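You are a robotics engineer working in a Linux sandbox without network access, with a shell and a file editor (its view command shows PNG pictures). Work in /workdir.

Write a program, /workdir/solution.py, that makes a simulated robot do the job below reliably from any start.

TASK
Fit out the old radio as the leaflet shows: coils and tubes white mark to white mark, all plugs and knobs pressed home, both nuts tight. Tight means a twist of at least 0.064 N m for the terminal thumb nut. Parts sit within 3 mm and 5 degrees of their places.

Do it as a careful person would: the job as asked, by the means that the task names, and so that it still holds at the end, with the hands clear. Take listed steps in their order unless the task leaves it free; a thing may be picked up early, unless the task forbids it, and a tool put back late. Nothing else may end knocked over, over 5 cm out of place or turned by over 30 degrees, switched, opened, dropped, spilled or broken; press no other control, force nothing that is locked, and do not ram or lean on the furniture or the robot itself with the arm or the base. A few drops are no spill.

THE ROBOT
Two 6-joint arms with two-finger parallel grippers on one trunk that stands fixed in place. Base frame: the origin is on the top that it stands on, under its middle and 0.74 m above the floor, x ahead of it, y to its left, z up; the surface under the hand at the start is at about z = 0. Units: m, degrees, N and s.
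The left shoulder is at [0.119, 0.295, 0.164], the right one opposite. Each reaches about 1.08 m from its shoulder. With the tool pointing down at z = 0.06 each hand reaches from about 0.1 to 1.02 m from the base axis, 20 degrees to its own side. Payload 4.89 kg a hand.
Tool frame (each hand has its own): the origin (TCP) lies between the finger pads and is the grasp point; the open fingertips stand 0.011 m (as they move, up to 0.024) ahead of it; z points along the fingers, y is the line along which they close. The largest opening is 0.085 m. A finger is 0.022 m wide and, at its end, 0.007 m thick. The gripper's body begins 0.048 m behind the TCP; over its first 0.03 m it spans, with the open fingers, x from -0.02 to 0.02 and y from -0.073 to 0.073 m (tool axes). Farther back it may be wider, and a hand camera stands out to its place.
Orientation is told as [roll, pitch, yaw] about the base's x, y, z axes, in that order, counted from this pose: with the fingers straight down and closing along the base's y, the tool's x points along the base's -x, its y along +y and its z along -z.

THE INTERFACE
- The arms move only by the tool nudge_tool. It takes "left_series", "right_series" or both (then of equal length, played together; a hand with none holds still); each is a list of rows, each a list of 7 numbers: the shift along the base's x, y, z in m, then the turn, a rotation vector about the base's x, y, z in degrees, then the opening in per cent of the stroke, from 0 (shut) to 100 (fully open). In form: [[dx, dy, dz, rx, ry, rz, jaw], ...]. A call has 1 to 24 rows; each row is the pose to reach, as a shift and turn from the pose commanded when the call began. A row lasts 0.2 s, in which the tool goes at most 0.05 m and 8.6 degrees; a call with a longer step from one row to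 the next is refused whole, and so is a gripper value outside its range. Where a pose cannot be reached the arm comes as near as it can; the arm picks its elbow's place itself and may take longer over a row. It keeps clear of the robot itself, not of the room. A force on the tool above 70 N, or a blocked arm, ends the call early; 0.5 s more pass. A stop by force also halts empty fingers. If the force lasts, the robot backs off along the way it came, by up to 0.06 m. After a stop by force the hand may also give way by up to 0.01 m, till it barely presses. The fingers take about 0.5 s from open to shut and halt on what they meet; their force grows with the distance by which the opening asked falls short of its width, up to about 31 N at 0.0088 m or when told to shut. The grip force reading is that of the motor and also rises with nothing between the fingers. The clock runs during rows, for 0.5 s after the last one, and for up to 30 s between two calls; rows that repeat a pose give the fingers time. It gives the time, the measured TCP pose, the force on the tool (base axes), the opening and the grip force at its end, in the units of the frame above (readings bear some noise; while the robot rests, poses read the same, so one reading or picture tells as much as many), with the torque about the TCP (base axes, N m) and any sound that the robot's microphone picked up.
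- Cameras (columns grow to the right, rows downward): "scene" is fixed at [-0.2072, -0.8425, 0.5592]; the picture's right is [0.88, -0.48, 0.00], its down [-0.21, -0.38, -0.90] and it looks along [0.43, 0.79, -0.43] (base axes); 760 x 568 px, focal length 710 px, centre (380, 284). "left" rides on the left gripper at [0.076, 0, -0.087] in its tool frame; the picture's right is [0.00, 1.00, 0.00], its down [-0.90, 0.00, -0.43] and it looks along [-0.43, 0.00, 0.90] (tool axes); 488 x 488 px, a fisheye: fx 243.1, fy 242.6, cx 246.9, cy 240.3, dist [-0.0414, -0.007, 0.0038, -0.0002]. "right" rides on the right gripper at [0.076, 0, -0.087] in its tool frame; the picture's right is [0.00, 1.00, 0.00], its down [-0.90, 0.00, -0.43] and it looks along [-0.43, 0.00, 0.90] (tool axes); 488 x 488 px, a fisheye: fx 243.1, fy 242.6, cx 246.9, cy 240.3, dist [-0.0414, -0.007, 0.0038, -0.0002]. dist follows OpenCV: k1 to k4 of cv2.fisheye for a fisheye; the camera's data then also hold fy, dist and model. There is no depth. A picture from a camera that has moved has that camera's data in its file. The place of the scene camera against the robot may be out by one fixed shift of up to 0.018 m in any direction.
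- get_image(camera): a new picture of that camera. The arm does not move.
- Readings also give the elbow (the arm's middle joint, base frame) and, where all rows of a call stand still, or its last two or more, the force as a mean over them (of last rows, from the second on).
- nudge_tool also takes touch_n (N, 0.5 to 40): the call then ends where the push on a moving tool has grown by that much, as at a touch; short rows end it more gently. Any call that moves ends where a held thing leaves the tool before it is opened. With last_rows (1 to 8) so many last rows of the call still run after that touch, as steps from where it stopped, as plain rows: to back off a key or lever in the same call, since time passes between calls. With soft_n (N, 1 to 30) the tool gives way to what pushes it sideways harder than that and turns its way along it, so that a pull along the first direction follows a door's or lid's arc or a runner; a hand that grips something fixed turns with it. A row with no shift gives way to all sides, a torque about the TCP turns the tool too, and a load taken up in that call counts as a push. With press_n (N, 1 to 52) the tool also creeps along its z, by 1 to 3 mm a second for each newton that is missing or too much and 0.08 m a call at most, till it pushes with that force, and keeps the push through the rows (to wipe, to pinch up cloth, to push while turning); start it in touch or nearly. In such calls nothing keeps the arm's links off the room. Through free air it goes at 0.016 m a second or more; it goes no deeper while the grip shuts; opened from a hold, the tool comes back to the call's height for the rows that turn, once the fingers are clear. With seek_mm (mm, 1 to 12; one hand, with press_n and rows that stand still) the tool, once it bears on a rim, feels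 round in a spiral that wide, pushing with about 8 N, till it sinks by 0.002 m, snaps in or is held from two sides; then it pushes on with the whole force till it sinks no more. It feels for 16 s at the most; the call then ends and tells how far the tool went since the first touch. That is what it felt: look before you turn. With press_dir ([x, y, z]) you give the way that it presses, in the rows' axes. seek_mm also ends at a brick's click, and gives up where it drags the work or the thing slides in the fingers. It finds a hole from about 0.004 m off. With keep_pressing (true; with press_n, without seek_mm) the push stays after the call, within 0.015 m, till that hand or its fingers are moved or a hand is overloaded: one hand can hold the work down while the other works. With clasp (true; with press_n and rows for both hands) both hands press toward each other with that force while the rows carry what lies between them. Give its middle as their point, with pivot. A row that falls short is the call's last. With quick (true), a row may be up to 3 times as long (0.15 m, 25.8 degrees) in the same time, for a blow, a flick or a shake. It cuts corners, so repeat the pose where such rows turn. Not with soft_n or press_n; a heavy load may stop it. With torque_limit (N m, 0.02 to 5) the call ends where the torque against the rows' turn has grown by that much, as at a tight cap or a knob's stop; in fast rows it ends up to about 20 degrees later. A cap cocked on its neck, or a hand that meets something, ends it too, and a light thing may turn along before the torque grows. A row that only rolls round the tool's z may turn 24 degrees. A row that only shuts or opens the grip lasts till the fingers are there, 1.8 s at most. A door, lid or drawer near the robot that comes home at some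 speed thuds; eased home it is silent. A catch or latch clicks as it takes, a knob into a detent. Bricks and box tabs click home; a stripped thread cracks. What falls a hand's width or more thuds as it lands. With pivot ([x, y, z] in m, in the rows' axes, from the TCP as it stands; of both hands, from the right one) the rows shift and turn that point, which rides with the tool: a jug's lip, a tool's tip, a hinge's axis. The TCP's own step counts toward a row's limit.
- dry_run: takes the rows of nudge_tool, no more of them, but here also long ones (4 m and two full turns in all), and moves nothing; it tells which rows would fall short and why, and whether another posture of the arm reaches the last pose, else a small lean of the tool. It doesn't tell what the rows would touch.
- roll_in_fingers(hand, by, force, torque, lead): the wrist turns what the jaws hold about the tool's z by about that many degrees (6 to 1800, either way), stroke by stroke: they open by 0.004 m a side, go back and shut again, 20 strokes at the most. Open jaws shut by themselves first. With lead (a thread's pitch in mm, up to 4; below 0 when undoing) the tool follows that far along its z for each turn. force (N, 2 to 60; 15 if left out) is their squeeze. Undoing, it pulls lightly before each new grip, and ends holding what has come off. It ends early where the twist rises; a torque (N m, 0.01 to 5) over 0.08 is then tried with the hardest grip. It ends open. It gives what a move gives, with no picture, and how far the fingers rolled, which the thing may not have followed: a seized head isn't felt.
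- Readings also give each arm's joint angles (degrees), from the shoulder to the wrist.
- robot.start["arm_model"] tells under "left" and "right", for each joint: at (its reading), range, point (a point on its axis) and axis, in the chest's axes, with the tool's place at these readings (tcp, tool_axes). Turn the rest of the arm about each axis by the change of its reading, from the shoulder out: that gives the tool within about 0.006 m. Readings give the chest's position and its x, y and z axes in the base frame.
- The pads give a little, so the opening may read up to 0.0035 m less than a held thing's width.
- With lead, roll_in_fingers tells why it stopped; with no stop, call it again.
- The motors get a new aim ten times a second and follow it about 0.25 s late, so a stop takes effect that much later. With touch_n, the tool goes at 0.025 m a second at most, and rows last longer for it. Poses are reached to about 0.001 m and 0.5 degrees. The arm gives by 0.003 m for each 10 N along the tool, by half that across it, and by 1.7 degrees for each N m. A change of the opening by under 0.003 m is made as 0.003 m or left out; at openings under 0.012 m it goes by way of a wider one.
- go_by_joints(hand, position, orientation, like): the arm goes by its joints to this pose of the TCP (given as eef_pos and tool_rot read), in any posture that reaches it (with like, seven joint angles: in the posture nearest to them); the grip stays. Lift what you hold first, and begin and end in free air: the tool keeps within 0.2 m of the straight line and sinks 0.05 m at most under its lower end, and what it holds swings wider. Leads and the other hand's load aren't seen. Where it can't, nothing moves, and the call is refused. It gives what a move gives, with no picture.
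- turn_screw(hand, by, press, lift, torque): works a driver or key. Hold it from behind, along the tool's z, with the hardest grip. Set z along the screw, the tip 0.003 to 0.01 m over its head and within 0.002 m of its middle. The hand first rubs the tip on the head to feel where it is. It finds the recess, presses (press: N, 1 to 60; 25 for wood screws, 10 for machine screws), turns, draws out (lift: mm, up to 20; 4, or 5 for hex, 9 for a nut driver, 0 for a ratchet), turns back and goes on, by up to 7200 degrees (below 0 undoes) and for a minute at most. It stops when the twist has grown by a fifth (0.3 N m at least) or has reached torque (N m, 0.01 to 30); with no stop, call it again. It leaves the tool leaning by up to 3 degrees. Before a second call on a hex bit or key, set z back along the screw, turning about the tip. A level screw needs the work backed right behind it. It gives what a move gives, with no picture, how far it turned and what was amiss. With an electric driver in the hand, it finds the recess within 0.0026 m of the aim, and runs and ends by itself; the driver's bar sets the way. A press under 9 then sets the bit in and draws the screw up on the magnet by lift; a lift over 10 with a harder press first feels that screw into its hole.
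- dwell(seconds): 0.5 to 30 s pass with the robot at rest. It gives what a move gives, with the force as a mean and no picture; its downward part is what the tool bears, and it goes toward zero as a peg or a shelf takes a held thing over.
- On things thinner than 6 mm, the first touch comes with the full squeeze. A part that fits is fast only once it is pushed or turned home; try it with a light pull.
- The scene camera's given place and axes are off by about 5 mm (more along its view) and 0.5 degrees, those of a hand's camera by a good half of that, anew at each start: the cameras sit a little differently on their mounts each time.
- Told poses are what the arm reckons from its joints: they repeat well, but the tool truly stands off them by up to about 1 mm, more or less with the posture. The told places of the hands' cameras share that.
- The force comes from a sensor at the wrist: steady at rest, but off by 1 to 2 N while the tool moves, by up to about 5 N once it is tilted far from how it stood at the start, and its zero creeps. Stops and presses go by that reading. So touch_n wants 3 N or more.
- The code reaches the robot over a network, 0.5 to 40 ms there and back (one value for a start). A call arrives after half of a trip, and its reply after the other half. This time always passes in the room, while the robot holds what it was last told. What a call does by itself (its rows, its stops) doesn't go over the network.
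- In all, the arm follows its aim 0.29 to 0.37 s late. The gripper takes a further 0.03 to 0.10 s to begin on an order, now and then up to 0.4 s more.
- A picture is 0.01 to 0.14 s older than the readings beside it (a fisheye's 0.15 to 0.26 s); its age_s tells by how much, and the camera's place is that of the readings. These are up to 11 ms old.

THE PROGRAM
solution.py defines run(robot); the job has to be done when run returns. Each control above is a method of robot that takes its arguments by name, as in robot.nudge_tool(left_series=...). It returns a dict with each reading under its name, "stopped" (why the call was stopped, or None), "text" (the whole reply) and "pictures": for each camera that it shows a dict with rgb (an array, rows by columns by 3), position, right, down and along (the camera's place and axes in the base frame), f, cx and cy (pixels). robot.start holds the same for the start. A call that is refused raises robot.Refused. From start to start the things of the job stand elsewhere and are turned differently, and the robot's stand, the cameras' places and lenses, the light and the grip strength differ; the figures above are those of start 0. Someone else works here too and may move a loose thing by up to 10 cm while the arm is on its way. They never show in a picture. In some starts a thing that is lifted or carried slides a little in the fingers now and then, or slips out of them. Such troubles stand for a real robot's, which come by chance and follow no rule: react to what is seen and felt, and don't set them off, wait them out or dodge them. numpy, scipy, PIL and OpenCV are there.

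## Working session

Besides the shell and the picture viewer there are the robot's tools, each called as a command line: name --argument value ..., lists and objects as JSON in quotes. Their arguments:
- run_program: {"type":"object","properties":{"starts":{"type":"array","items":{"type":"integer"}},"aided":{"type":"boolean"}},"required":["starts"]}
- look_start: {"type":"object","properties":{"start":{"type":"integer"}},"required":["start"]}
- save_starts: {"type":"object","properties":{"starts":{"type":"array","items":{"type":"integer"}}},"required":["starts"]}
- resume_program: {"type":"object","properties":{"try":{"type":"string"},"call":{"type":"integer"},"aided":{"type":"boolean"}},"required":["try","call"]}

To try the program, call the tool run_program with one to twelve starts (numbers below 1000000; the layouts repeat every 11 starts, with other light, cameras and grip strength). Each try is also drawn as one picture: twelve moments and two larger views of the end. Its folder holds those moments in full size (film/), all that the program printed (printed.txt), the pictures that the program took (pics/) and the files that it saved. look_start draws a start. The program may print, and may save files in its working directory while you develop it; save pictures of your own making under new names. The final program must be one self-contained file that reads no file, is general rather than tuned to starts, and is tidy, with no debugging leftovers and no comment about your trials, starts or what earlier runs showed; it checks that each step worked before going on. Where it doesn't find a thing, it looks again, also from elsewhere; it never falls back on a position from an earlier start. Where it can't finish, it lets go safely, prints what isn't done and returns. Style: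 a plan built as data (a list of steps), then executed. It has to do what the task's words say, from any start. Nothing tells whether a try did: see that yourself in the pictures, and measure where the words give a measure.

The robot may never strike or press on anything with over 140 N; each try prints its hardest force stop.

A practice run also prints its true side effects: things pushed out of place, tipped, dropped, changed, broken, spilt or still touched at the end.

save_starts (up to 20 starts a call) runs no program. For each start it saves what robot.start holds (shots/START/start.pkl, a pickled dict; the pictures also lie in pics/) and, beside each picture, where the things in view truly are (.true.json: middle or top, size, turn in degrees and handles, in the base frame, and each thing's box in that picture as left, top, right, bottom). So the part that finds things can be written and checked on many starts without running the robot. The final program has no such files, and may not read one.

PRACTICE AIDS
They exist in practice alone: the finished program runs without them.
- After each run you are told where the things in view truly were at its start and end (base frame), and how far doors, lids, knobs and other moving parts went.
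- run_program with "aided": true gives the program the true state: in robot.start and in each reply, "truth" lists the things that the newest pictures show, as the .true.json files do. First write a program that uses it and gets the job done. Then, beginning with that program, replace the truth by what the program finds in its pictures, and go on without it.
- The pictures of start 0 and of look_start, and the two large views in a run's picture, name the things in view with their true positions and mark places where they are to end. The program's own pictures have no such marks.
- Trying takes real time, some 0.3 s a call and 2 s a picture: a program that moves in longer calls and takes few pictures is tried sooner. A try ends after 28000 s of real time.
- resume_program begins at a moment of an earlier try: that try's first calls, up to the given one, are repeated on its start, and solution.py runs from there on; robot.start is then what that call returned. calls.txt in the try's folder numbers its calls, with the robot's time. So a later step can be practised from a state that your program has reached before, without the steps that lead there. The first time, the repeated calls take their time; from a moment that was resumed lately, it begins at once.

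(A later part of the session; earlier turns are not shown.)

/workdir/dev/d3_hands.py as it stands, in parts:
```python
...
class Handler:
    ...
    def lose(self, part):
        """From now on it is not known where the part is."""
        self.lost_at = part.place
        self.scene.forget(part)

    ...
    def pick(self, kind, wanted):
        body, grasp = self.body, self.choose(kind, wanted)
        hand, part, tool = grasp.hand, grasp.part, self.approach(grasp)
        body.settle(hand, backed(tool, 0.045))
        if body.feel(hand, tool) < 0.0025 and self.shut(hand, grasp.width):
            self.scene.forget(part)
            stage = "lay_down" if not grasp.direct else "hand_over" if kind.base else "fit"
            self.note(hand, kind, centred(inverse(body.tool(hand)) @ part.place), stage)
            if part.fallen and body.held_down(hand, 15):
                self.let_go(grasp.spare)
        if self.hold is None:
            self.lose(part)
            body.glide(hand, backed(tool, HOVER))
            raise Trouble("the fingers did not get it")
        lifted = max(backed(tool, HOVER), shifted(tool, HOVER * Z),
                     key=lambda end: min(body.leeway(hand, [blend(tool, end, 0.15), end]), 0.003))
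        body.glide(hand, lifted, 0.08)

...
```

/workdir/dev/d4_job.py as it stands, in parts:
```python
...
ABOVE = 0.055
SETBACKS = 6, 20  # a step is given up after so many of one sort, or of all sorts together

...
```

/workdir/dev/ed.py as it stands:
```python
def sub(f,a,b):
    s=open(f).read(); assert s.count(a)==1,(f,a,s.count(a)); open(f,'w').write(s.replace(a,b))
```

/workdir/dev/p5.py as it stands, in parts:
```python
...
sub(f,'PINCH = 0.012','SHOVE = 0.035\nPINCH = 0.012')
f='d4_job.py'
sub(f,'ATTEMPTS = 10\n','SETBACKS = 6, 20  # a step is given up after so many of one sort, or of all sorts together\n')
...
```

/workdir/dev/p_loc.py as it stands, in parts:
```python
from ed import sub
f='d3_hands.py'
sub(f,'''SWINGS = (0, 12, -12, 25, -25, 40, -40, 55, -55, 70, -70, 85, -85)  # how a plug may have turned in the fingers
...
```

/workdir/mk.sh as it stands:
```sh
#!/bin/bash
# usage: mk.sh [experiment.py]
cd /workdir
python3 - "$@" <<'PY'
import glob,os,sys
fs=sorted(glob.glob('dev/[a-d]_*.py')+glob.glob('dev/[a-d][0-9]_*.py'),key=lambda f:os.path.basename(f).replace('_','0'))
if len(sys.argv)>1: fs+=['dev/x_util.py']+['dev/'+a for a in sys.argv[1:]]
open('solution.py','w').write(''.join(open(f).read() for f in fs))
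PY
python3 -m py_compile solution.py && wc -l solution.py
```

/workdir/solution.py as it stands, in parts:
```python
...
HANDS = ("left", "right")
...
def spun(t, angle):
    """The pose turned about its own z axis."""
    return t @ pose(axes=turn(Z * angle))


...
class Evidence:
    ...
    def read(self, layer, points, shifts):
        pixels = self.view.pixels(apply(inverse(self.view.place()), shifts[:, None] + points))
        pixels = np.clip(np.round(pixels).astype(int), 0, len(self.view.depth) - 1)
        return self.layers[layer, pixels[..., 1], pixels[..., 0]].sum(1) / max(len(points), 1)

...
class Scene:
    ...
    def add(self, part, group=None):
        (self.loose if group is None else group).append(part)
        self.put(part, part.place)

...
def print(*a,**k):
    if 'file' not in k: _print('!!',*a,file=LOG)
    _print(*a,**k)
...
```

```bash
cd /workdir; sed -n "712,760p" runs/024_start78/log.txt | grep -v "judge" | cut -c1-260; cat dev/b_motion.py | sed -n 1,330p
```

```text
   fit fit.refit_radio sup 0.55 d [-0.3, 0.1, -0.2] [-0.0, -0.0, 0.0] cam 
   fit fit.check_grip.refit sup 0.57 d [0.5, -0.0, -0.0] [0.0, -0.6, 0.0] cam 
606 fit.settle.glide r t=757.6 [178.0, -67.6, 114.0] [0.2, 0.1, 33.0] F [0.4, -0.2, -0.6] g 33.6 39.0    
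607 fit.settle.glide r t=758.5 [177.8, -67.9, 109.4] [0.2, 0.2, 33.0] F [0.1, -0.1, -0.5] g 33.6 38.6    
608 fit.settle.glide r t=759.3 [178.3, -66.9, 106.5] [0.2, 0.1, 33.0] F [-0.1, 0.1, -0.3] g 33.6 38.5    
   home tool [177.9, -67.3, 85.9]
609 fit.push.feel r t=762.2 [178.3, -66.5, 87.3] [-0.2, 0.0, 33.0] F [0.0, -1.0, 3.7] g 33.6 38.7 {'touch_n': 5}   
610 fit.push.sink.press.rest r t=765.3 [178.6, -66.9, 85.9] [-0.3, 0.0, 32.7] F [-2.0, -0.5, 27.0] g 33.6 38.5 {'press_n': 28.0, 'press_dir': [0, 0, -1], 'soft_n': 2}  snap 
611 fit.push.sink.press r t=766.2 [178.6, -66.9, 85.9] [-0.2, -0.1, 32.7] F [2.8, 6.0, 1.2] g 33.6 38.7    
612 fit.push.withdraw.grip.rest r t=768.5 [178.6, -66.9, 85.9] [-0.3, -0.1, 32.7] F [-0.5, 0.0, 0.2] g 42.3 0.0    
613 fit.push.withdraw.glide r t=770.0 [177.6, -68.7, 150.1] [-0.5, 0.3, 32.7] F [0.1, 0.0, 0.0] g 42.3 0.2    
===== tuning dial on shaft 2 wall 1464
   grasp tuning dial right INDIRECT at [219.4, -390.0, 12.0] tilt 15 w 33.7 spare 0.016
615 fetch.pick.approach.approach.travel.drive r t=775.9 [268.0, -344.2, 116.3] [-7.7, -8.1, -144.9] F [0.7, -0.7, 0.4] g 50.4 0.1    
616 fetch.pick.approach.approach.travel.drive r t=778.3 [240.0, -400.8, 98.5] [0.0, -15.0, 149.8] F [0.9, -0.9, 0.6] g 50.4 0.0    
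617 fetch.pick.approach.approach.look.rest r t=779.2 [240.0, -400.8, 98.5] [0.0, -15.0, 149.9] F [0.9, -0.8, 0.3] g 50.4 0.0    
618 fetch.pick.approach.approach.look IMG right
   fit fetch.pick.approach.approach.confirm.fit_resting sup 0.49 d [-1.2, 0.2, -0.1] [0.0, 0.0, 0.0] cam 
619 fetch.pick.settle.glide r t=780.1 [235.8, -399.9, 87.0] [0.0, -15.0, 149.9] F [1.3, -1.4, 0.3] g 50.4 0.0    
620 fetch.pick.settle.glide r t=781.0 [234.1, -398.8, 81.8] [0.0, -15.1, 149.9] F [0.6, -1.3, 1.0] g 50.4 0.2    
621 fetch.pick.settle.glide r t=781.9 [233.4, -398.2, 78.9] [0.0, -15.0, 149.9] F [0.4, -1.2, 0.0] g 50.4 0.1    
622 fetch.pick.feel r t=783.2 [231.7, -397.5, 70.9] [0.0, -15.1, 149.9] F [0.9, -0.8, 0.2] g 50.4 0.0 {'touch_n': 6}   right hand out of reach, approached as far as the arm can: row 3 (row 3: the arm would meet the robot's body; short by 0.007 m and 0.0 degree
!! tuning dial on shaft 2: the right hand fell short of its aim
   grasp tuning dial right INDIRECT at [218.3, -389.8, 12.0] tilt 28 w 33.7 spare 0.016
624 fetch.pick.approach.approach.travel.drive r t=786.3 [254.3, -369.2, 93.1] [0.2, -27.7, -149.9] F [-0.3, -2.2, 0.6] g 50.4 0.1    
625 fetch.pick.approach.approach.look.rest r t=787.2 [254.2, -369.2, 93.1] [0.2, -27.6, -149.9] F [0.0, -2.5, 0.5] g 50.4 0.1    
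626 fetch.pick.approach.approach.look IMG right
   fit fetch.pick.approach.approach.confirm.fit_resting sup 0.60 d [-0.1, -0.3, -0.2] [0.0, 0.0, 0.0] cam 
627 fetch.pick.settle.glide r t=788.1 [249.1, -372.3, 82.9] [0.2, -27.6, -149.9] F [0.1, -1.8, 0.8] g 50.4 0.1    
628 fetch.pick.settle.glide r t=789.0 [247.2, -372.4, 77.9] [0.0, -28.3, -149.8] F [0.4, -1.9, 0.7] g 50.4 0.0    
629 fetch.pick.settle.glide r t=789.9 [245.8, -374.8, 75.1] [0.0, -28.3, -149.8] F [0.3, -2.0, 0.8] g 50.4 0.0    
630 fetch.pick.feel r t=792.5 [227.1, -385.6, 35.7] [-0.4, -27.9, -150.2] F [1.0, -1.6, 1.2] g 50.4 0.0 {'touch_n': 6}   
631 fetch.pick.shut.grip.rest r t=794.0 [227.2, -385.5, 35.8] [-0.3, -27.9, -150.2] F [1.0, -1.4, 0.7] g 32.7 38.6    
   hold right tuning dial lay_down [8.1, -0.0, 37.0] axis [-0.468, -0.0, -0.884] x 0.0
632 fetch.pick.glide r t=795.7 [253.5, -369.9, 92.9] [-0.3, -27.9, -150.2] F [0.2, -1.6, 0.1] g 32.7 38.6    
634 lay_down.travel.drive r t=797.8 [270.0, -360.8, 101.9] [-0.1, -28.2, 180.0] F [1.0, -2.3, 0.2] g 32.7 38.3    
635 lay_down r t=800.3 [270.3, -360.9, 58.9] [-0.1, -28.1, 180.0] F [1.1, -2.1, 0.0] g 32.7 38.3 {'touch_n': 18}   
636 lay_down.feel r t=803.0 [270.6, -360.5, 35.8] [-0.1, -28.1, -180.0] F [1.0, -2.3, 1.0] g 32.7 38.6 {'touch_n': 5} STOP stopped in row 9 (right hand): the force on the tool changed by as much as was asked; the commanded pose now l  
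637 lay_down.let_go.grip.rest r t=804.5 [270.6, -360.5, 35.8] [-0.1, -28.1, -180.0] F [0.9, -2.5, 0.6] g 48.9 0.1    
638 lay_down.glide r t=805.9 [270.5, -360.5, 101.3] [-0.1, -28.0, -180.0] F [1.2, -2.1, 0.1] g 48.9 0.1    
   grasp tuning dial left direct at [260.0, -360.0, 12.5] tilt 0 w 33.7 spare 0.016
640 fetch.pick.approach.approach.travel.make_way.drive r t=809.3 [520.5, -202.3, 346.7] [-0.2, 0.1, -158.1] F [-0.2, 0.3, -0.3] g 48.9 0.0    
642 fetch.pick.approach.approach.travel.drive l t=813.8 [259.2, -360.9, 97.8] [-0.2, 0.2, -90.0] F [0.6, 0.4, -0.1] g 50.1 0.0    
643 fetch.pick.approach.approach.look.rest l t=814.7 [259.4, -360.8, 98.2] [-0.2, 0.1, -90.0] F [0.4, 0.5, 0.0] g 50.1 0.0    
644 fetch.pick.approach.approach.look IMG left
   fit fetch.pick.approach.approach.confirm.fit_resting sup 0.69 d [1.3, -0.6, 0.1] [0.0, 0.0, 0.0] cam 
645 fetch.pick.settle.glide l t=815.6 [260.9, -361.9, 86.5] [-0.2, 0.1, -90.0] F [-0.3, 0.4, 0.5] g 50.1 0.1    
646 fetch.pick.settle.glide l t=816.5 [261.5, -360.3, 82.6] [-0.2, 0.1, -90.0] F [-0.5, 0.2, 0.2] g 50.1 0.1    
647 fetch.pick.settle.glide l t=817.4 [261.7, -360.2, 79.1] [-0.2, 0.1, -90.0] F [-0.1, -0.2, 0.1] g 50.1 0.1    


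# ---------------------------------------------------------------------------------------------
# The room as obstacles
# ---------------------------------------------------------------------------------------------

@dataclass
class Solid:
    """A box, or with round=True a cylinder about z, given by its middle and half sizes."""
    place: np.ndarray
    half: tuple
    round: bool = False

    def distance(self, points):
        local = (points - self.place[:3, 3]) @ self.place[:3, :3]
        if self.round:
            over = np.stack([norm(local[..., :2]) - self.half[0], abs(local[..., 2]) - self.half[2]], -1)
        else:
            over = abs(local) - self.half
        return norm(np.maximum(over, 0)) + np.minimum(over.max(-1), 0)


def moved(solids, place):
    copies = [copy.copy(solid) for solid in solids]
    for solid in copies:
        solid.place = place @ solid.place
    return copies


def solid_gap(solids, balls, enough=0.03):
    """For each row of balls: its least gap to the solids, counted up to `enough`."""
    gap = np.full(balls.shape[:-1], enough)
    x, y, z = np.moveaxis(balls[..., :3], -1, 0)
    for solid in solids:
        middle, span = solid.place[:3, 3], abs(solid.place[:3, :3]) @ solid.half + enough
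        near = ((abs(z - middle[2]) < span[2] + balls[..., 3]) & (abs(x - middle[0]) < span[0] + balls[..., 3])
                & (abs(y - middle[1]) < span[1] + balls[..., 3]))
        if near.any():
            gap[near] = np.minimum(gap[near], solid.distance(balls[near][:, :3]) - balls[near][:, 3])
    return gap.min(-1)


TRUNK = [Solid(pose((0, 0, 0.05)), (0.05, 0.05, 0.05), True),
         Solid(pose((-0.01, 0, 0.1)), (0.095, 0.035, 0.035)),
         Solid(frame((-0.125, 0, 0.61), (-0.25, 0, 0.97), X), (0.04, 0.04, 0.53), True)]


class Room:
    """What the arms have to keep clear of: walls and named groups of solids."""

    def __init__(self):
        self.left_wall, self.back_wall = 0.575, 0.66
        self.solids = {}

    def gap(self, balls, without=()):
        walls = np.minimum(self.left_wall - balls[..., 1], self.back_wall - balls[..., 0])
        solids = [s for name, group in self.solids.items() if name not in without for s in group]
        return np.minimum((walls - balls[..., 3]).min(-1), solid_gap(solids + TRUNK, balls))


# ---------------------------------------------------------------------------------------------
# Moving
# ---------------------------------------------------------------------------------------------

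ROW_SHIFT, ROW_TURN, ROW_ROLL, CALL_ROWS = 0.045, 8.0, 20, 24
SELF_MARGIN = 0.02  # the robot stops by itself when its links come about this near each other
YIELD = 0.0004  # how far the arm gives for each newton
PARKING = [np.array([pan, lift, bend, lift + bend, 90.0, 0.0])
           for pan in range(-10, 120, 20) for lift, bend in ((0, 90), (0, 60), (-20, 100), (-5, 35))]
PARKING += [np.array([pan, -5, 35, 30, 90.0, 0.0]) for pan in (-40, -80, -120, -150)]


class Body:
    """The two arms: what they read, where they may go, and the calls that move them."""

    def __init__(self, robot, room):
        self.robot, self.room, self.state = robot, room, robot.start
        self.arms = {hand: Arm(hand, robot.start) for hand in HANDS}
        self.aim = {hand: self.tool(hand) for hand in HANDS}
        self.jaw = {hand: self.gap(hand) for hand in HANDS}
        self.load = dict.fromkeys(HANDS)
        self.heard = ""

    def tool(self, hand):
        axes = Rotation.from_euler("xyz", self.state[hand + "_tool_rot"], degrees=True).as_matrix()
        return pose(self.state[hand + "_eef_pos"], axes @ DOWN)

    def joints(self, hand):
        return np.delete(self.state[hand + "_joint angles"], 2)

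    def gap(self, hand):
        return self.state[hand + "_finger_gap"]

    def squeeze(self, hand):
        return self.state[hand + "_grip_force"]

    def force(self, hand):
        return np.array(self.state[hand + "_force"])

    def hull(self, hand, joints=None, gap=None):
        """Balls over an arm and its load, or, with a gap, over the empty hand at that opening."""
        joints = self.joints(hand) if joints is None else joints
        if gap is not None:
            return self.arms[hand].balls(joints, gap)
        return self.arms[hand].balls(joints, max(self.gap(hand), self.jaw[hand]), self.load[hand])

    def bare_hull(self):
        """Balls over both arms as they stand, without their loads."""
        return np.vstack([np.concatenate(self.hull(hand, gap=self.gap(hand)), 1)[0] for hand in HANDS])

    def clearance(self, hand, joints, gap=None, without=()):
        """For rows of joint angles: how far the arm keeps from the room, itself and the other shoulder."""
        near, far, tool = self.hull(hand, joints, gap)
        arm = np.minimum(self.room.gap(np.concatenate([near[:, 6:], far], 1)),
                         (far[..., 2] - far[..., 3]).min(-1))
        outer = np.concatenate([far[:, 10:], self.arms[hand].balls(joints, STROKE)[2]], 1)
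        own = np.minimum(ball_gap(outer, near[:, :-7]), ball_gap(outer, self.hull(other(hand))[0][:, :6]))
        return np.minimum(np.minimum(arm - 0.008, own - SELF_MARGIN), self.room.gap(tool, without))

    def spacing(self, hand, joints, others=None, gap=None):
        """For rows of joint angles: how far the arm keeps from the other one."""
        return ball_gap(np.concatenate(self.hull(hand, joints, gap), 1),
                        np.concatenate(self.hull(other(hand), others), 1))

    def room_to_move(self, hand, joints):
        tool = self.hull(hand, joints)[2]
        above = (tool[..., 2] - tool[..., 3]).min(-1)
        return np.minimum(np.minimum(self.clearance(hand, joints), above), self.spacing(hand, joints) - SELF_MARGIN)

    def track(self, hand, poses):
        """Joint angles along straight lines through the poses, or None where the arm cannot follow."""
        dense = list(poses[:1])
        for a, b in zip(poses, poses[1:]):
            shift, angle = apart(a, b)
            count = int(max(shift / 0.012, angle / 6)) + 1
            dense += [blend(a, b, (i + 1) / count) for i in range(count)]
        joints = [self.arms[hand].solve(p) for p in dense]
        if any(q is None for q in joints) or abs(np.diff(joints, axis=0)).max(initial=0) > 40:
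            return None
        return np.array(joints)

    def leeway(self, hand, poses, gap=None, without=()):
        """How far the arm would keep from everything that stays put on its way through the poses."""
        joints = self.track(hand, poses)
        return -np.inf if joints is None else self.clearance(hand, joints, gap, without).min()

    def call(self, name, **arguments):
        try:
            self.state = getattr(self.robot, name)(**arguments)
        except self.robot.Refused as reason:
            raise Trouble(f"{name} was refused: {reason}") from reason
        self.heard += str(self.state.get("heard") or "")
        return self.state["stopped"]

    def rows(self, hand, poses):
        base, opening = self.aim[hand], np.clip(100 * self.jaw[hand] / STROKE, 0, 100)
        return np.array([(*(p[:3, 3] - base[:3, 3]), *turn_vector(p[:3, :3] @ base[:3, :3].T), opening) for p in poses])

    def follow(self, hand, poses, **options):
        """Play poses as rows; returns why the motion was stopped, if it was."""
        for first in range(0, len(poses), CALL_ROWS):
            some = poses[first:first + CALL_ROWS]
            stopped = self.call("nudge_tool", **{hand + "_series": self.rows(hand, some).tolist()}, **options)
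            target = some[-1]
            off, swing = apart(self.tool(hand), target)
            short = f"{hand} hand out of reach" in self.state["text"]
            astray = (off > 0.0025 or swing > 1.5) and (short or norm(self.force(hand)) < 8)
            self.aim[hand] = self.tool(hand) if stopped or astray else target
            if stopped and "left the tool" in stopped:
                raise Trouble(f"the {hand} hand has lost its hold")
            if stopped:
                return stopped
            if astray and short:
                raise Trouble(f"the {hand} hand fell short of its aim")
        return None

    def slide(self, hand, target, speed=0.1, **options):
        """A straight move; returns why it was stopped, if it was."""
        start = self.aim[hand]
        shift, angle = apart(start, target)
        count = int(max(shift / min(0.2 * speed, ROW_SHIFT), angle / ROW_TURN)) + 1
        return self.follow(hand, [blend(start, target, (i + 1) / count) for i in range(count)], **options)

    def glide(self, hand, target, speed=0.1):
        """A straight move that is expected to meet nothing."""
        stopped = self.slide(hand, target, speed)
        if stopped:
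            raise Trouble(f"the {hand} hand was {stopped}")

    def settle(self, hand, target, tip=(0, 0, 0)):
        """Come to a pose nearby in steps, taking out the arm's error; last that at a tip in the tool frame."""
        for distance in (0.008, 0.004):
            self.glide(hand, backed(target, distance))
            self.aim[hand] = self.tool(hand)
        self.glide(hand, shifted(self.aim[hand], apply(target, tip) - apply(self.aim[hand], tip)))

    def feel(self, hand, target, force=6, speed=0.025):
        """Go toward a pose till the hand touches something; returns how much of the way is left."""
        self.slide(hand, target, speed, touch_n=force)
        return (target[:3, 3] - self.tool(hand)[:3, 3]) @ target[:3, 2]

    def press(self, hand, force, **options):
        """Press down, then ease off; returns the height that the tool had under the push."""
        free = self.force(hand)[2]
        self.rest(hand, 12, press_n=force, press_dir=[0, 0, -1], **options)
        pressed = self.tool(hand)
        self.aim[hand] = shifted(pressed, -Z * YIELD * max(self.force(hand)[2] - free, 0))
        self.slide(hand, pressed)
        self.aim[hand] = self.tool(hand)
        return pressed[2, 3]

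    def sink(self, hand, force, floor):
        """Press down, giving way to the sides, till something snaps or the tool sinks no more.

        Returns how far above the floor the tool stays.
        """
        for _ in range(3):
            before = self.tool(hand)[2, 3]
            height = self.press(hand, force, soft_n=2)
            if self.snapped() or before - height < 0.001 or height < floor - 0.002:
                break
        return height - floor

    def snapped(self):
        return "snap" in self.heard or "click" in self.heard

    def held_down(self, hand, force=5):
        """Whether what the hand holds withstands a light pull."""
        start = self.aim[hand]
        held = bool(self.slide(hand, shifted(start, 0.008 * Z), 0.008, touch_n=force))
        if held:
            self.slide(hand, start)
        return held

    def roll(self, hand, angle, lead, **options):
        """Turn what lies between the fingers, stroke by stroke; returns how far, and why that ended early."""
        stopped = self.call("roll_in_fingers", hand=hand, by=angle, lead=lead, **options)
        self.aim[hand] = self.tool(hand)
        self.jaw[hand] = 0 if self.squeeze(hand) > 5 else self.gap(hand)
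        return self.state["fingers rolled"], stopped or ""

    def face(self, hand, wrist):
        """Roll the hand till its last joint stands at an angle, or as near to it as it goes."""
        arm = self.arms[hand]
        self.spin(hand, (np.clip(wrap(wrist), *arm.limits[5] * 0.98) - self.joints(hand)[5]) * arm.mirror[1])

    def wrist_after(self, hand, angle):
        return self.joints(hand)[5] + angle * self.arms[hand].mirror[1]

    def spin(self, hand, angle):
        """Roll the hand about its own axis."""
        count = int(abs(angle) / ROW_ROLL) + 1
        stopped = self.follow(hand, [spun(self.aim[hand], angle * (i + 1) / count) for i in range(count)])
        if stopped:
            raise Trouble(f"the {hand} hand was {stopped}")

    def rest(self, hand, rows=2, **options):
        return self.follow(hand, [self.aim[hand]] * rows, **options)

    def grip(self, hand, gap):
        self.jaw[hand] = gap
        self.rest(hand, 3)

    def pace(self, hand, way, most=np.inf):
        """Poses for rows through joint angles that start and end gently, and on which leg each lies."""
        dense = np.vstack([np.linspace(a, b, 80) for a, b in zip(way, way[1:])])
        tools = self.arms[hand].links(dense)[2]
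        spin = Rotation.from_matrix(tools[1:, :3, :3] @ tools[:-1, :3, :3].transpose(0, 2, 1)).magnitude()
        effort = np.max([norm(np.diff(tools[:, :3, 3], axis=0)) / ROW_SHIFT, np.degrees(spin) / ROW_TURN,
                         abs(np.diff(dense, axis=0)).max(1) / 9], 0)
        effort = np.concatenate([[0], np.cumsum(effort)])
        steps = np.array([0.5] + [1.0] * int(min(effort[-1] + 1, most - 2)) + [0.5])
        marks = np.cumsum(steps) / steps.sum() * effort[-1]
        joints = np.column_stack([np.interp(marks, effort, column) for column in dense.T])
        return list(self.arms[hand].links(joints)[2]), np.searchsorted(effort[80::80], marks)

    def rehearse(self, hand, way):
        """Ask the robot on which leg of a way it would meet itself; None if on none."""
        poses, legs = self.pace(hand, way, CALL_ROWS)
        rows = self.rows(hand, poses)
        for before, swing in zip(rows[:, 3:6], rows[1:, 3:6]):
            if norm(swing - before) > 180:
                swing -= 360 * unit(swing)
        try:
            answer = self.robot.dry_run(**{hand + "_series": rows.tolist()})["text"]
        except self.robot.Refused:
            return None
        short = re.search(r"row (\d+): the arm would meet", answer)
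        return legs[int(short[1]) - 1] if short else None

    def route(self, hand, goal, margin=0.02):
        """Joint angles to pass through on a free way to the goal, or None."""
        arm, start = self.arms[hand], self.joints(hand)
        nodes = [start, goal]
        for tool in arm.links(np.linspace(start, goal, 4))[2]:
            for back, rise in ((0.04, 0), (0, 0.05), (0, 0.12), (0.1, 0.05), (0, 0.22)):
                nodes.append(arm.solve(shifted(tool, rise * Z - back * tool[:3, 2])))
        for pan, (lift, bend) in itertools.product((-20, 5, 30, 55, 80), ((-15, 115), (10, 95), (0, 70), (-5, 35))):
            nodes += [np.array([pan, lift, bend, lift + bend, 90, end[5]]) for end in (start, goal)]
        nodes = np.array([q for q in nodes if q is not None])
        slack = self.room_to_move(hand, nodes)
        need = np.minimum(margin, slack - 0.002)
        keep = (slack > margin) | (np.arange(len(nodes)) < 2) | (slack > slack[:2].min() + 0.004)
        nodes, need = nodes[keep], need[keep]
        cost = norm((nodes[:, None] - nodes[None]) * [1, 1, 0.8, 0.4, 0.4, 0.2]) + 8
        checked, rehearsals = set(), 0
        while rehearsals < 12:
            total, before = np.full(len(nodes), np.inf), np.zeros(len(nodes), int)
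            total[0] = 0
            for _ in range(5):
                ways = total[:, None] + cost
                better = ways.min(0) < total
                total[better], before[better] = ways.min(0)[better], ways.argmin(0)[better]
            if np.isinf(total[1]):
                return None
            way = [1]
            while way[0] != 0:
                way.insert(0, before[way[0]])
            legs = [leg for leg in zip(way, way[1:]) if leg not in checked]
            if not legs:
                leg, rehearsals = self.rehearse(hand, nodes[way]), rehearsals + 1
                if leg is None:
                    return nodes[way]
                cost[way[leg], way[leg + 1]] = np.inf
                continue
            i, j = legs[0]
            checked.add((i, j))
            count = int(norm((nodes[j] - nodes[i]) * [1, 1, 1, 0.5, 0.5, 0.2]) / 1.5) + 3
            steps = np.linspace(nodes[i], nodes[j], count)
            tcp = arm.links(steps)[2][:, :3, 3]
```

```bash
cd /workdir; cp solution.py /tmp/sol_024_log.py; ./mk.sh; cp solution.py /tmp/sol_024_plain.py; cat > dev/p_miss.py <<'E'
from ed import sub
sub('d3_hands.py','''        if self.hold is None:
            self.lose(part)
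''','''        if self.hold is None:
            self.failed += [replace(grasp, hand=each, tool=spun(tool, flip)) for each in HANDS for flip in (0, 180)]
            self.lose(part)
''')
sub('d4_job.py','SETBACKS = 6, 20 ','SETBACKS = 10, 30 ')
E
cat dev/ed.py; cd dev && python3 p_miss.py && cd .. && ./mk.sh && diff /tmp/sol_024_plain.py solution.py; awk 'length>120' solution.py | head; ./mk.sh h_log.py
```

```text
2343 solution.py
def sub(f,a,b):
    s=open(f).read(); assert s.count(a)==1,(f,a,s.count(a)); open(f,'w').write(s.replace(a,b))
2344 solution.py
1890a1891
>             self.failed += [replace(grasp, hand=each, tool=spun(tool, flip)) for each in HANDS for flip in (0, 180)]
2053c2054
< SETBACKS = 6, 20  # a step is given up after so many of one sort, or of all sorts together
---
> SETBACKS = 10, 30  # a step is given up after so many of one sort, or of all sorts together
2464 solution.py
```

run_program --starts '[70,71,81,82,83,85]'

```text
start 70: the program ran to its end; ended at 1578 s after 1053 calls; force stops 0; side effects: none; picture: runs/025_start70/film.png
truly, at the start (base frame, m): breadboard radio middle [0.404, 0.049, 0.033], turned 92.0 degrees; green radio coil middle [0.079, 0.216, 0.017], turned 29.0 degrees; red radio coil middle [0.294, 0.484, 0.017], turned -49.0 degrees; detector tube middle [0.469, 0.476, 0.017], turned 159.0 degrees; amplifier tube middle [0.234, 0.107, 0.017], turned 36.0 degrees; amplifier tube middle [0.332, 0.267, 0.017], turned 62.0 degrees; amplifier tube middle [0.273, 0.185, 0.017], turned -24.0 degrees; tuning dial middle [0.221, -0.108, 0.013], turned 108.0 degrees; tuning dial middle [0.191, -0.317, 0.013], turned -95.0 degrees; filament knob middle [0.255, -0.002, 0.013], turned 5.0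 degrees; terminal thumb nut middle [0.442, -0.393, 0.006], turned 132.0 degrees; terminal thumb nut middle [0.465, -0.321, 0.006], turned -17.0 degrees; leaflet middle [0.615, 0.038, 0.133], turned -90.0 degrees; tube holder middle [0.333, 0.355, 0.01], turned -90.0 degrees
truly, at the end (base frame, m): breadboard radio middle [0.403, 0.049, 0.033], turned 93.0 degrees; green radio coil middle [0.357, -0.093, 0.068], turned 93.0 degrees; red radio coil middle [0.353, 0.019, 0.068], turned 93.0 degrees; detector tube middle [0.35, 0.075, 0.081], turned 93.0 degrees; amplifier tube middle [0.355, -0.037, 0.081], turned 93.0 degrees; amplifier tube middle [0.345, 0.187, 0.081], turned 93.0 degrees; amplifier tube middle [0.348, 0.131, 0.081], turned 93.0 degrees; tuning dial middle [0.451, -0.077, 0.066], turned 112.0 degrees; tuning dial middle [0.447, 0.009, 0.066], turned -94.0 degrees; filament knob middle [0.448, 0.091, 0.054], turned 7.0 degrees; terminal thumb nut middle [0.445, 0.201, 0.043], turned 134.0 degrees; terminal thumb nut middle [0.447, 0.151, 0.043], turned -41.0 degrees; leaflet middle [0.615, 0.038, 0.133], turned -90.0 degrees
green coil in socket 1: it does not go on its seat
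amplifier tube in socket 6: the fingers did not get it
amplifier tube in socket 6: the fingers did not get it
thumb nut on terminal 1: the right hand has lost its hold
The thumb nut has slipped out of the right hand.
thumb nut on terminal 1: its thread does not catch, so it is turned over
thumb nut on terminal 1: the left hand has lost its hold
The thumb nut has slipped out of the left hand.
thumb nut on terminal 1: the left hand has lost its hold
The thumb nut has slipped out of the left hand.
thumb nut on terminal 1: the fingers did not get it
thumb nut on terminal 1: its thread does not catch, so it is turned over
The radio is fitted out.
wall 2436 sim 1578.0 calls 1053

start 71: the program ran to its end; ended at 1157 s after 667 calls; force stops 0; side effects: none; picture: runs/025_start71/film.png
truly, at the start (base frame, m): breadboard radio middle [0.263, -0.09, 0.033], turned -90.0 degrees; green radio coil middle [0.379, 0.36, 0.017], turned -161.0 degrees; red radio coil middle [0.142, 0.162, 0.017], turned 176.0 degrees; detector tube middle [0.11, -0.011, 0.017], turned 168.0 degrees; amplifier tube middle [0.485, 0.171, 0.017], turned 96.0 degrees; amplifier tube middle [0.313, 0.121, 0.017], turned 107.0 degrees; amplifier tube middle [0.223, 0.378, 0.017], turned 2.0 degrees; tuning dial middle [0.238, -0.529, 0.013], turned 101.0 degrees; tuning dial middle [0.338, -0.341, 0.013], turned 58.0 degrees; filament knob middle [0.396, -0.076, 0.013], turned -166.0 degrees; terminal thumb nut middle [0.36, -0.445, 0.006], turned -81.0 degrees; terminal thumb nut middle [0.124, -0.192, 0.006], turned 20.0 degrees; leaflet middle [0.551, -0.136, 0.133], turned -88.0 degrees; tube holder middle [0.283, 0.205, 0.01], turned -90.0 degrees
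truly, at the end (base frame, m): breadboard radio middle [0.262, -0.09, 0.033], turned -90.0 degrees; green radio coil middle [0.315, 0.05, 0.068], turned -90.0 degrees; red radio coil middle [0.314, -0.062, 0.068], turned -90.0 degrees; detector tube middle [0.315, -0.118, 0.081], turned -90.0 degrees; amplifier tube middle [0.315, -0.006, 0.081], turned -90.0 degrees; amplifier tube middle [0.314, -0.23, 0.081], turned -90.0 degrees; amplifier tube middle [0.314, -0.174, 0.081], turned -90.0 degrees; tuning dial middle [0.221, -0.048, 0.066], turned -154.0 degrees; tuning dial middle [0.221, 0.038, 0.066], turned 58.0 degrees; filament knob middle [0.216, -0.13, 0.054], turned -167.0 degrees; terminal thumb nut middle [0.214, -0.19, 0.043], turned 58.0 degrees; terminal thumb nut middle [0.214, -0.24, 0.043], turned 18.0 degrees; leaflet middle [0.551, -0.136, 0.133], turned -88.0 degrees; tube holder middle [0.283, 0.205, 0.01], turned -90.0 degrees
amplifier tube in socket 6: the fingers did not get it
amplifier tube in socket 6: it is no longer where it was seen
The radio is fitted out.
wall 1897 sim 1157.0 calls 667

start 81: the program ran to its end; ended at 1056 s after 618 calls; force stops 0; side effects: none; picture: runs/025_start81/film.png
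truly, at the start (base frame, m): breadboard radio middle [0.404, 0.049, 0.033], turned 92.0 degrees; green radio coil middle [0.079, 0.216, 0.017], turned 29.0 degrees; red radio coil middle [0.294, 0.484, 0.017], turned -49.0 degrees; detector tube middle [0.469, 0.476, 0.017], turned 159.0 degrees; amplifier tube middle [0.234, 0.107, 0.017], turned 36.0 degrees; amplifier tube middle [0.332, 0.267, 0.017], turned 62.0 degrees; amplifier tube middle [0.273, 0.185, 0.017], turned -24.0 degrees; tuning dial middle [0.221, -0.108, 0.013], turned 108.0 degrees; tuning dial middle [0.191, -0.317, 0.013], turned -95.0 degrees; filament knob middle [0.255, -0.002, 0.013], turned 5.0 degrees; terminal thumb nut middle [0.442, -0.393, 0.006], turned 132.0 degrees; terminal thumb nut middle [0.465, -0.321, 0.006], turned -17.0 degrees; leaflet middle [0.615, 0.038, 0.133], turned -90.0 degrees; tube holder middle [0.333, 0.355, 0.01], turned -90.0 degrees
truly, at the end (base frame, m): breadboard radio middle [0.404, 0.049, 0.033], turned 92.0 degrees; green radio coil middle [0.358, -0.093, 0.068], turned 92.0 degrees; red radio coil middle [0.353, 0.019, 0.068], turned 92.0 degrees; detector tube middle [0.351, 0.075, 0.081], turned 92.0 degrees; amplifier tube middle [0.355, -0.037, 0.081], turned 92.0 degrees; amplifier tube middle [0.346, 0.187, 0.081], turned 92.0 degrees; amplifier tube middle [0.348, 0.131, 0.081], turned 92.0 degrees; tuning dial middle [0.451, -0.077, 0.066], turned 111.0 degrees; tuning dial middle [0.447, 0.009, 0.066], turned -93.0 degrees; filament knob middle [0.448, 0.091, 0.054], turned 8.0 degrees; terminal thumb nut middle [0.445, 0.201, 0.043], turned 133.0 degrees; terminal thumb nut middle [0.447, 0.151, 0.043], turned -50.0 degrees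; leaflet middle [0.615, 0.038, 0.133], turned -90.0 degrees
The radio is fitted out.
wall 1800 sim 1055.8 calls 618

start 82: the program ran to its end; ended at 1231 s after 708 calls; force stops 0; side effects: none; picture: runs/025_start82/film.png
truly, at the start (base frame, m): breadboard radio middle [0.263, -0.09, 0.033], turned -90.0 degrees; green radio coil middle [0.379, 0.36, 0.017], turned -161.0 degrees; red radio coil middle [0.142, 0.162, 0.017], turned 176.0 degrees; detector tube middle [0.11, -0.011, 0.017], turned 168.0 degrees; amplifier tube middle [0.486, 0.171, 0.017], turned 96.0 degrees; amplifier tube middle [0.313, 0.121, 0.017], turned 107.0 degrees; amplifier tube middle [0.223, 0.378, 0.017], turned 2.0 degrees; tuning dial middle [0.238, -0.529, 0.013], turned 101.0 degrees; tuning dial middle [0.338, -0.341, 0.013], turned 58.0 degrees; filament knob middle [0.396, -0.076, 0.013], turned -166.0 degrees; terminal thumb nut middle [0.36, -0.445, 0.006], turned -81.0 degrees; terminal thumb nut middle [0.124, -0.192, 0.006], turned 20.0 degrees; leaflet middle [0.551, -0.136, 0.133], turned -88.0 degrees; tube holder middle [0.283, 0.205, 0.01], turned -90.0 degrees
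truly, at the end (base frame, m): breadboard radio middle [0.263, -0.09, 0.033], turned -90.0 degrees; green radio coil middle [0.315, 0.05, 0.068], turned -90.0 degrees; red radio coil middle [0.315, -0.062, 0.068], turned -90.0 degrees; detector tube middle [0.314, -0.118, 0.081], turned -90.0 degrees; amplifier tube middle [0.315, -0.006, 0.081], turned -90.0 degrees; amplifier tube middle [0.314, -0.23, 0.081], turned -90.0 degrees; amplifier tube middle [0.314, -0.174, 0.081], turned -90.0 degrees; tuning dial middle [0.221, -0.048, 0.066], turned 112.0 degrees; tuning dial middle [0.221, 0.038, 0.066], turned 60.0 degrees; filament knob middle [0.216, -0.13, 0.054], turned -168.0 degrees; terminal thumb nut middle [0.214, -0.19, 0.043], turned -111.0 degrees; terminal thumb nut middle [0.214, -0.24, 0.043], turned 16.0 degrees; leaflet middle [0.551, -0.136, 0.133], turned -88.0 degrees; tube holder middle [0.283, 0.205, 0.01], turned -90.0 degrees
amplifier tube in socket 6: the fingers did not get it
filament knob on shaft 3: the fingers did not get it
The radio is fitted out.
wall 2020 sim 1230.8 calls 708

start 83: the program ran to its end; ended at 1061 s after 591 calls; force stops 0; side effects: none; picture: runs/025_start83/film.png
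truly, at the start (base frame, m): breadboard radio middle [0.288, 0.026, 0.033], turned -88.0 degrees; green radio coil middle [0.136, 0.286, 0.017], turned 155.0 degrees; red radio coil middle [0.429, 0.171, 0.017], turned 152.0 degrees; detector tube middle [0.428, 0.067, 0.017], turned 169.0 degrees; amplifier tube middle [0.344, 0.477, 0.017], turned 119.0 degrees; amplifier tube middle [0.485, 0.403, 0.017], turned -39.0 degrees; amplifier tube middle [0.444, 0.284, 0.017], turned -41.0 degrees; tuning dial middle [0.234, -0.389, 0.013], turned -70.0 degrees; tuning dial middle [0.407, -0.354, 0.013], turned 8.0 degrees; filament knob middle [0.474, -0.23, 0.013], turned 29.0 degrees; terminal thumb nut middle [0.486, -0.06, 0.006], turned 106.0 degrees; terminal thumb nut middle [0.395, -0.201, 0.006], turned 85.0 degrees; leaflet middle [0.62, 0.066, 0.133], turned -89.0 degrees; tube holder middle [0.333, 0.355, 0.01], turned -90.0 degrees
truly, at the end (base frame, m): breadboard radio middle [0.287, 0.026, 0.033], turned -88.0 degrees; green radio coil middle [0.335, 0.168, 0.068], turned -88.0 degrees; red radio coil middle [0.338, 0.056, 0.068], turned -88.0 degrees; detector tube middle [0.34, 0.0, 0.081], turned -88.0 degrees; amplifier tube middle [0.344, -0.112, 0.081], turned -88.0 degrees; amplifier tube middle [0.342, -0.056, 0.081], turned -88.0 degrees; amplifier tube middle [0.337, 0.112, 0.081], turned -88.0 degrees; tuning dial middle [0.244, 0.067, 0.066], turned -71.0 degrees; tuning dial middle [0.241, 0.153, 0.066], turned 9.0 degrees; filament knob middle [0.243, -0.015, 0.054], turned 31.0 degrees; terminal thumb nut middle [0.243, -0.075, 0.043], turned -143.0 degrees; terminal thumb nut middle [0.244, -0.125, 0.043], turned 86.0 degrees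; leaflet middle [0.62, 0.066, 0.133], turned -89.0 degrees; tube holder middle [0.333, 0.355, 0.01], turned -90.0 degrees
The radio is fitted out.
wall 1794 sim 1061.5 calls 591

start 85: the program ran to its end; ended at 1053 s after 603 calls; force stops 0; side effects: none; picture: runs/025_start85/film.png
truly, at the start (base frame, m): breadboard radio middle [0.277, -0.077, 0.033], turned -29.0 degrees; green radio coil middle [0.451, 0.187, 0.017], turned -23.0 degrees; red radio coil middle [0.179, 0.271, 0.017], turned 29.0 degrees; detector tube middle [0.319, 0.153, 0.021], turned -131.0 degrees; amplifier tube middle [0.243, 0.361, 0.017], turned -66.0 degrees; amplifier tube middle [0.462, 0.403, 0.017], turned 45.0 degrees; amplifier tube middle [0.195, 0.14, 0.017], turned 141.0 degrees; tuning dial middle [0.358, -0.348, 0.013], turned -90.0 degrees; tuning dial middle [0.172, -0.344, 0.013], turned -126.0 degrees; filament knob middle [0.265, -0.523, 0.013], turned 130.0 degrees; terminal thumb nut middle [0.562, -0.357, 0.006], turned -20.0 degrees; terminal thumb nut middle [0.449, -0.378, 0.006], turned -174.0 degrees; leaflet middle [0.626, 0.067, 0.133], turned -91.0 degrees; tube holder middle [0.333, 0.255, 0.01], turned -90.0 degrees
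truly, at the end (base frame, m): breadboard radio middle [0.277, -0.078, 0.033], turned -30.0 degrees; green radio coil middle [0.181, 0.036, 0.068], turned -30.0 degrees; red radio coil middle [0.278, -0.019, 0.068], turned -30.0 degrees; detector tube middle [0.327, -0.047, 0.081], turned -30.0 degrees; amplifier tube middle [0.425, -0.102, 0.081], turned -30.0 degrees; amplifier tube middle [0.229, 0.009, 0.081], turned -30.0 degrees; amplifier tube middle [0.376, -0.074, 0.081], turned -30.0 degrees; tuning dial middle [0.145, -0.051, 0.066], turned -89.0 degrees; tuning dial middle [0.22, -0.094, 0.066], turned -125.0 degrees; filament knob middle [0.289, -0.138, 0.054], turned 104.0 degrees; terminal thumb nut middle [0.384, -0.194, 0.043], turned -4.0 degrees; terminal thumb nut middle [0.34, -0.169, 0.043], turned -171.0 degrees; leaflet middle [0.626, 0.067, 0.133], turned -91.0 degrees; tube holder middle [0.333, 0.255, 0.01], turned -90.0 degrees
The radio is fitted out.
wall 1736 sim 1052.9 calls 603
```

```bash
cd /workdir; ./mk.sh; awk 'length>120' solution.py | wc -l; grep -n "open(\|pickle\|truth\|import \|\.save\|imwrite\|time\." solution.py; echo ---; grep -n "print(" solution.py; echo ---; sed -n 1,45p solution.py; echo ---; grep -n "#" solution.py | grep -v "# ---" | cut -c1-150; python3 -m pyflakes solution.py 2>&1 | head; md5sum solution.py; ls runs | tail -7
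```

```text
2344 solution.py
0
8:import copy
9:import itertools
10:import re
11:from dataclasses import dataclass, replace
12:from functools import cached_property
14:import cv2
15:import numpy as np
16:from scipy import ndimage
17:from scipy.spatial.transform import Rotation
---
1802:            print(f"The {self.hold.kind.name} has slipped out of the {self.hold.hand} hand.")
2310:                print(f"{step.name}: {trouble}")
2332:                print(f"Clearing away: {trouble}")
2342:        print(f"Not done: {step.name}")
2344:        print("The radio is fitted out.")
---
"""Fit out the old radio: plug in its coils and tubes, press on its dials and knob, tighten its nuts.

The job is the list PLAN near the end of this file. The hand cameras find everything by its colours and
edges. One hand picks a plug up and passes it to the other, then looks at it for its white mark. Each
part is checked for being home before the next is begun; one that has moved or dropped is searched for.
"""

import copy
import itertools
import re
from dataclasses import dataclass, replace
from functools import cached_property

import cv2
import numpy as np
from scipy import ndimage
from scipy.spatial.transform import Rotation

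# ---------------------------------------------------------------------------------------------
# Geometry helpers (metres and degrees; a pose is a 4 x 4 matrix)
# ---------------------------------------------------------------------------------------------

MM = 0.001
X, Y, Z = np.eye(3)
DOWN = np.diag([-1.0, 1.0, -1.0])
HANDS = ("left", "right")


class Trouble(Exception):
    """A step did not work as planned."""


def other(hand):
    return "left" if hand == "right" else "right"


def norm(v):
    return np.linalg.norm(v, axis=-1)


def unit(v):
    v = np.asarray(v, float)
    return v / np.maximum(norm(v), 1e-12)[..., None]


---
20:# Geometry helpers (metres and degrees; a pose is a 4 x 4 matrix)
118:# The arms: kinematics and a hull of balls
240:# The room as obstacles
298:# Moving
302:SELF_MARGIN = 0.02  # the robot stops by itself when its links come about this near each other
303:YIELD = 0.0004  # how far the arm gives for each newton
618:# Pictures, and fitting a thing's edges to them
783:# The shapes of the radio and its parts (tables in mm)
845:BELLY = 0.063  # where along a plug it is widest
912:# Colours, and how each thing looks from above
915:# Middle and spread of log(red / green), log(blue / green) and log(green), each counted from the mat's.
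973:    reversible: bool = False  # it looks the same upside down
1063:    fallen: bool = False  # it does not rest on the mat as it should
1071:# Finding things on the bench
1203:# Finding a part that has fallen, however it lies
1316:# Choosing how to take hold
1428:# What is where
1434:SURE = 1.15  # colour score plus edge support from which a part counts as found
1435:SURE_FALLEN = 0.72  # the same for the merit of a fallen part
1708:# Picking up, handing over and inspecting
1712:LOOK_ROUND = (-150, -90, -30, 30, 90, 150)  # wrist angles at which a plug is shown to the other hand
1713:SWINGS = (0, 12, -12, 25, -25)  # how a plug that is held by its top may have turned in the fingers
1714:PLUG_LANDINGS, KNOB_LANDINGS = (88, 105, 120, 140), (0, 20, 40, 95, 180)  # tilts for laying a part down
1716:PINCH = 0.012  # how far ahead of the TCP the pads bear
2047:# The job
2050:SEEK, PUSH, FIRM_PUSHES = 9, (23, 28), (34, 45)  # newtons: feeling for the seat, in the fingers, on the top
2051:TWIST, PITCH = 0.11, 0.8  # for the thumb nuts: N m and mm
2052:RUN_DOWN = 1500, 4300  # the least and the most degrees by which a nut turns till it is tight
2054:SETBACKS = 10, 30  # a step is given up after so many of one sort, or of all sorts together
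python3.13: No module named pyflakes
52784002410beba1fd6f56e4b715e3a6  solution.py
024_start84
025_start70
025_start71
025_start81
025_start82
025_start83
025_start85
```

```bash
cd /workdir; for s in 70 71 81 82 83 85; do echo "## $s"; grep "tighten.roll" runs/025_start$s/log.txt | sed -E 's/.*t=([0-9.]+) (\[[^]]*\]).*fingers rolled: ([-0-9.]+).*/\2 rolled \3/' | tr '\n' ';' | cut -c1-600; echo; grep -c "rose to the torque" runs/025_start$s/log.txt; grep -c snap runs/025_start$s/log.txt; done
```

```text
## 70
[446.5, 151.1, 65.9] rolled 720.0;[446.4, 151.0, 64.2] rolled 720.0;[447.2, 150.8, 62.2] rolled 720.0;[447.2, 150.8, 62.3] rolled 9.0;[447.2, 150.8, 62.4] rolled 1.0;[444.8, 201.5, 66.4] rolled 720.0;[445.0, 201.8, 64.5] rolled 720.0;[445.1, 202.1, 62.3] rolled 720.0;[445.1, 202.1, 62.3] rolled 1.0;[445.2, 202.0, 62.4] rolled 1.0;

4
9
## 71
[214.9, -189.9, 64.9] rolled 720.0;[214.6, -189.9, 62.5] rolled 720.0;[214.5, -189.5, 59.5] rolled 720.0;[214.5, -189.7, 59.5] rolled 9.0;[214.4, -189.8, 59.6] rolled 1.0;[214.0, -239.2, 66.2] rolled 720.0;[214.7, -239.1, 64.2] rolled 720.0;[214.0, -239.5, 62.3] rolled 701.0;[214.1, -239.7, 62.4] rolled 1.0;

4
9
## 81
[447.7, 151.1, 65.3] rolled 720.0;[447.4, 151.1, 63.4] rolled 720.0;[447.1, 151.2, 61.4] rolled 710.0;[447.1, 151.1, 61.3] rolled 1.0;[444.7, 200.8, 65.1] rolled 720.0;[444.8, 201.3, 63.8] rolled 720.0;[444.8, 201.0, 62.7] rolled 710.0;[444.8, 201.0, 62.6] rolled 1.0;

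4
9
## 82
[214.9, -190.0, 65.0] rolled 720.0;[215.7, -189.7, 63.1] rolled 720.0;[214.8, -189.8, 60.4] rolled 691.0;[214.8, -189.7, 60.4] rolled 1.0;[214.3, -240.3, 65.4] rolled 720.0;[214.2, -239.1, 63.8] rolled 720.0;[213.7, -240.1, 62.4] rolled 700.0;[213.8, -240.0, 62.5] rolled 1.0;

4
9
## 83
[243.6, -75.3, 65.7] rolled 720.0;[243.6, -75.2, 63.7] rolled 720.0;[243.3, -75.1, 61.4] rolled 681.0;[243.2, -75.2, 61.4] rolled 14.0;[245.2, -125.3, 66.5] rolled 720.0;[244.4, -125.3, 63.6] rolled 720.0;[244.3, -125.3, 61.1] rolled 671.0;[244.3, -125.2, 61.1] rolled 0.0;

4
9
## 85
[341.3, -168.0, 65.5] rolled 720.0;[341.6, -168.3, 63.3] rolled 720.0;[340.7, -168.1, 61.5] rolled 720.0;[340.6, -168.3, 61.5] rolled 1.0;[340.4, -168.4, 61.6] rolled 1.0;[383.4, -193.5, 65.2] rolled 720.0;[384.1, -193.1, 62.8] rolled 720.0;[383.8, -193.1, 60.6] rolled 681.0;[383.9, -193.3, 60.7] rolled 1.0;

4
9
```

```bash
cd /workdir; python3 - <<'E'
import ast,re,collections
src=open('solution.py').read(); t=ast.parse(src)
names=set()
for n in ast.walk(t):
    if isinstance(n,(ast.FunctionDef,ast.ClassDef)): names.add(n.name)
for n in t.body:
    if isinstance(n,ast.Assign):
        for x in n.targets:
            names|={y.id for y in ast.walk(x) if isinstance(y,ast.Name)}
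words=collections.Counter(re.findall(r'\w+',src))
print('used only once:',sorted(n for n in names if words[n]<2))
E
cp solution.py /tmp/final_candidate.py
```

```text
used only once: []
```

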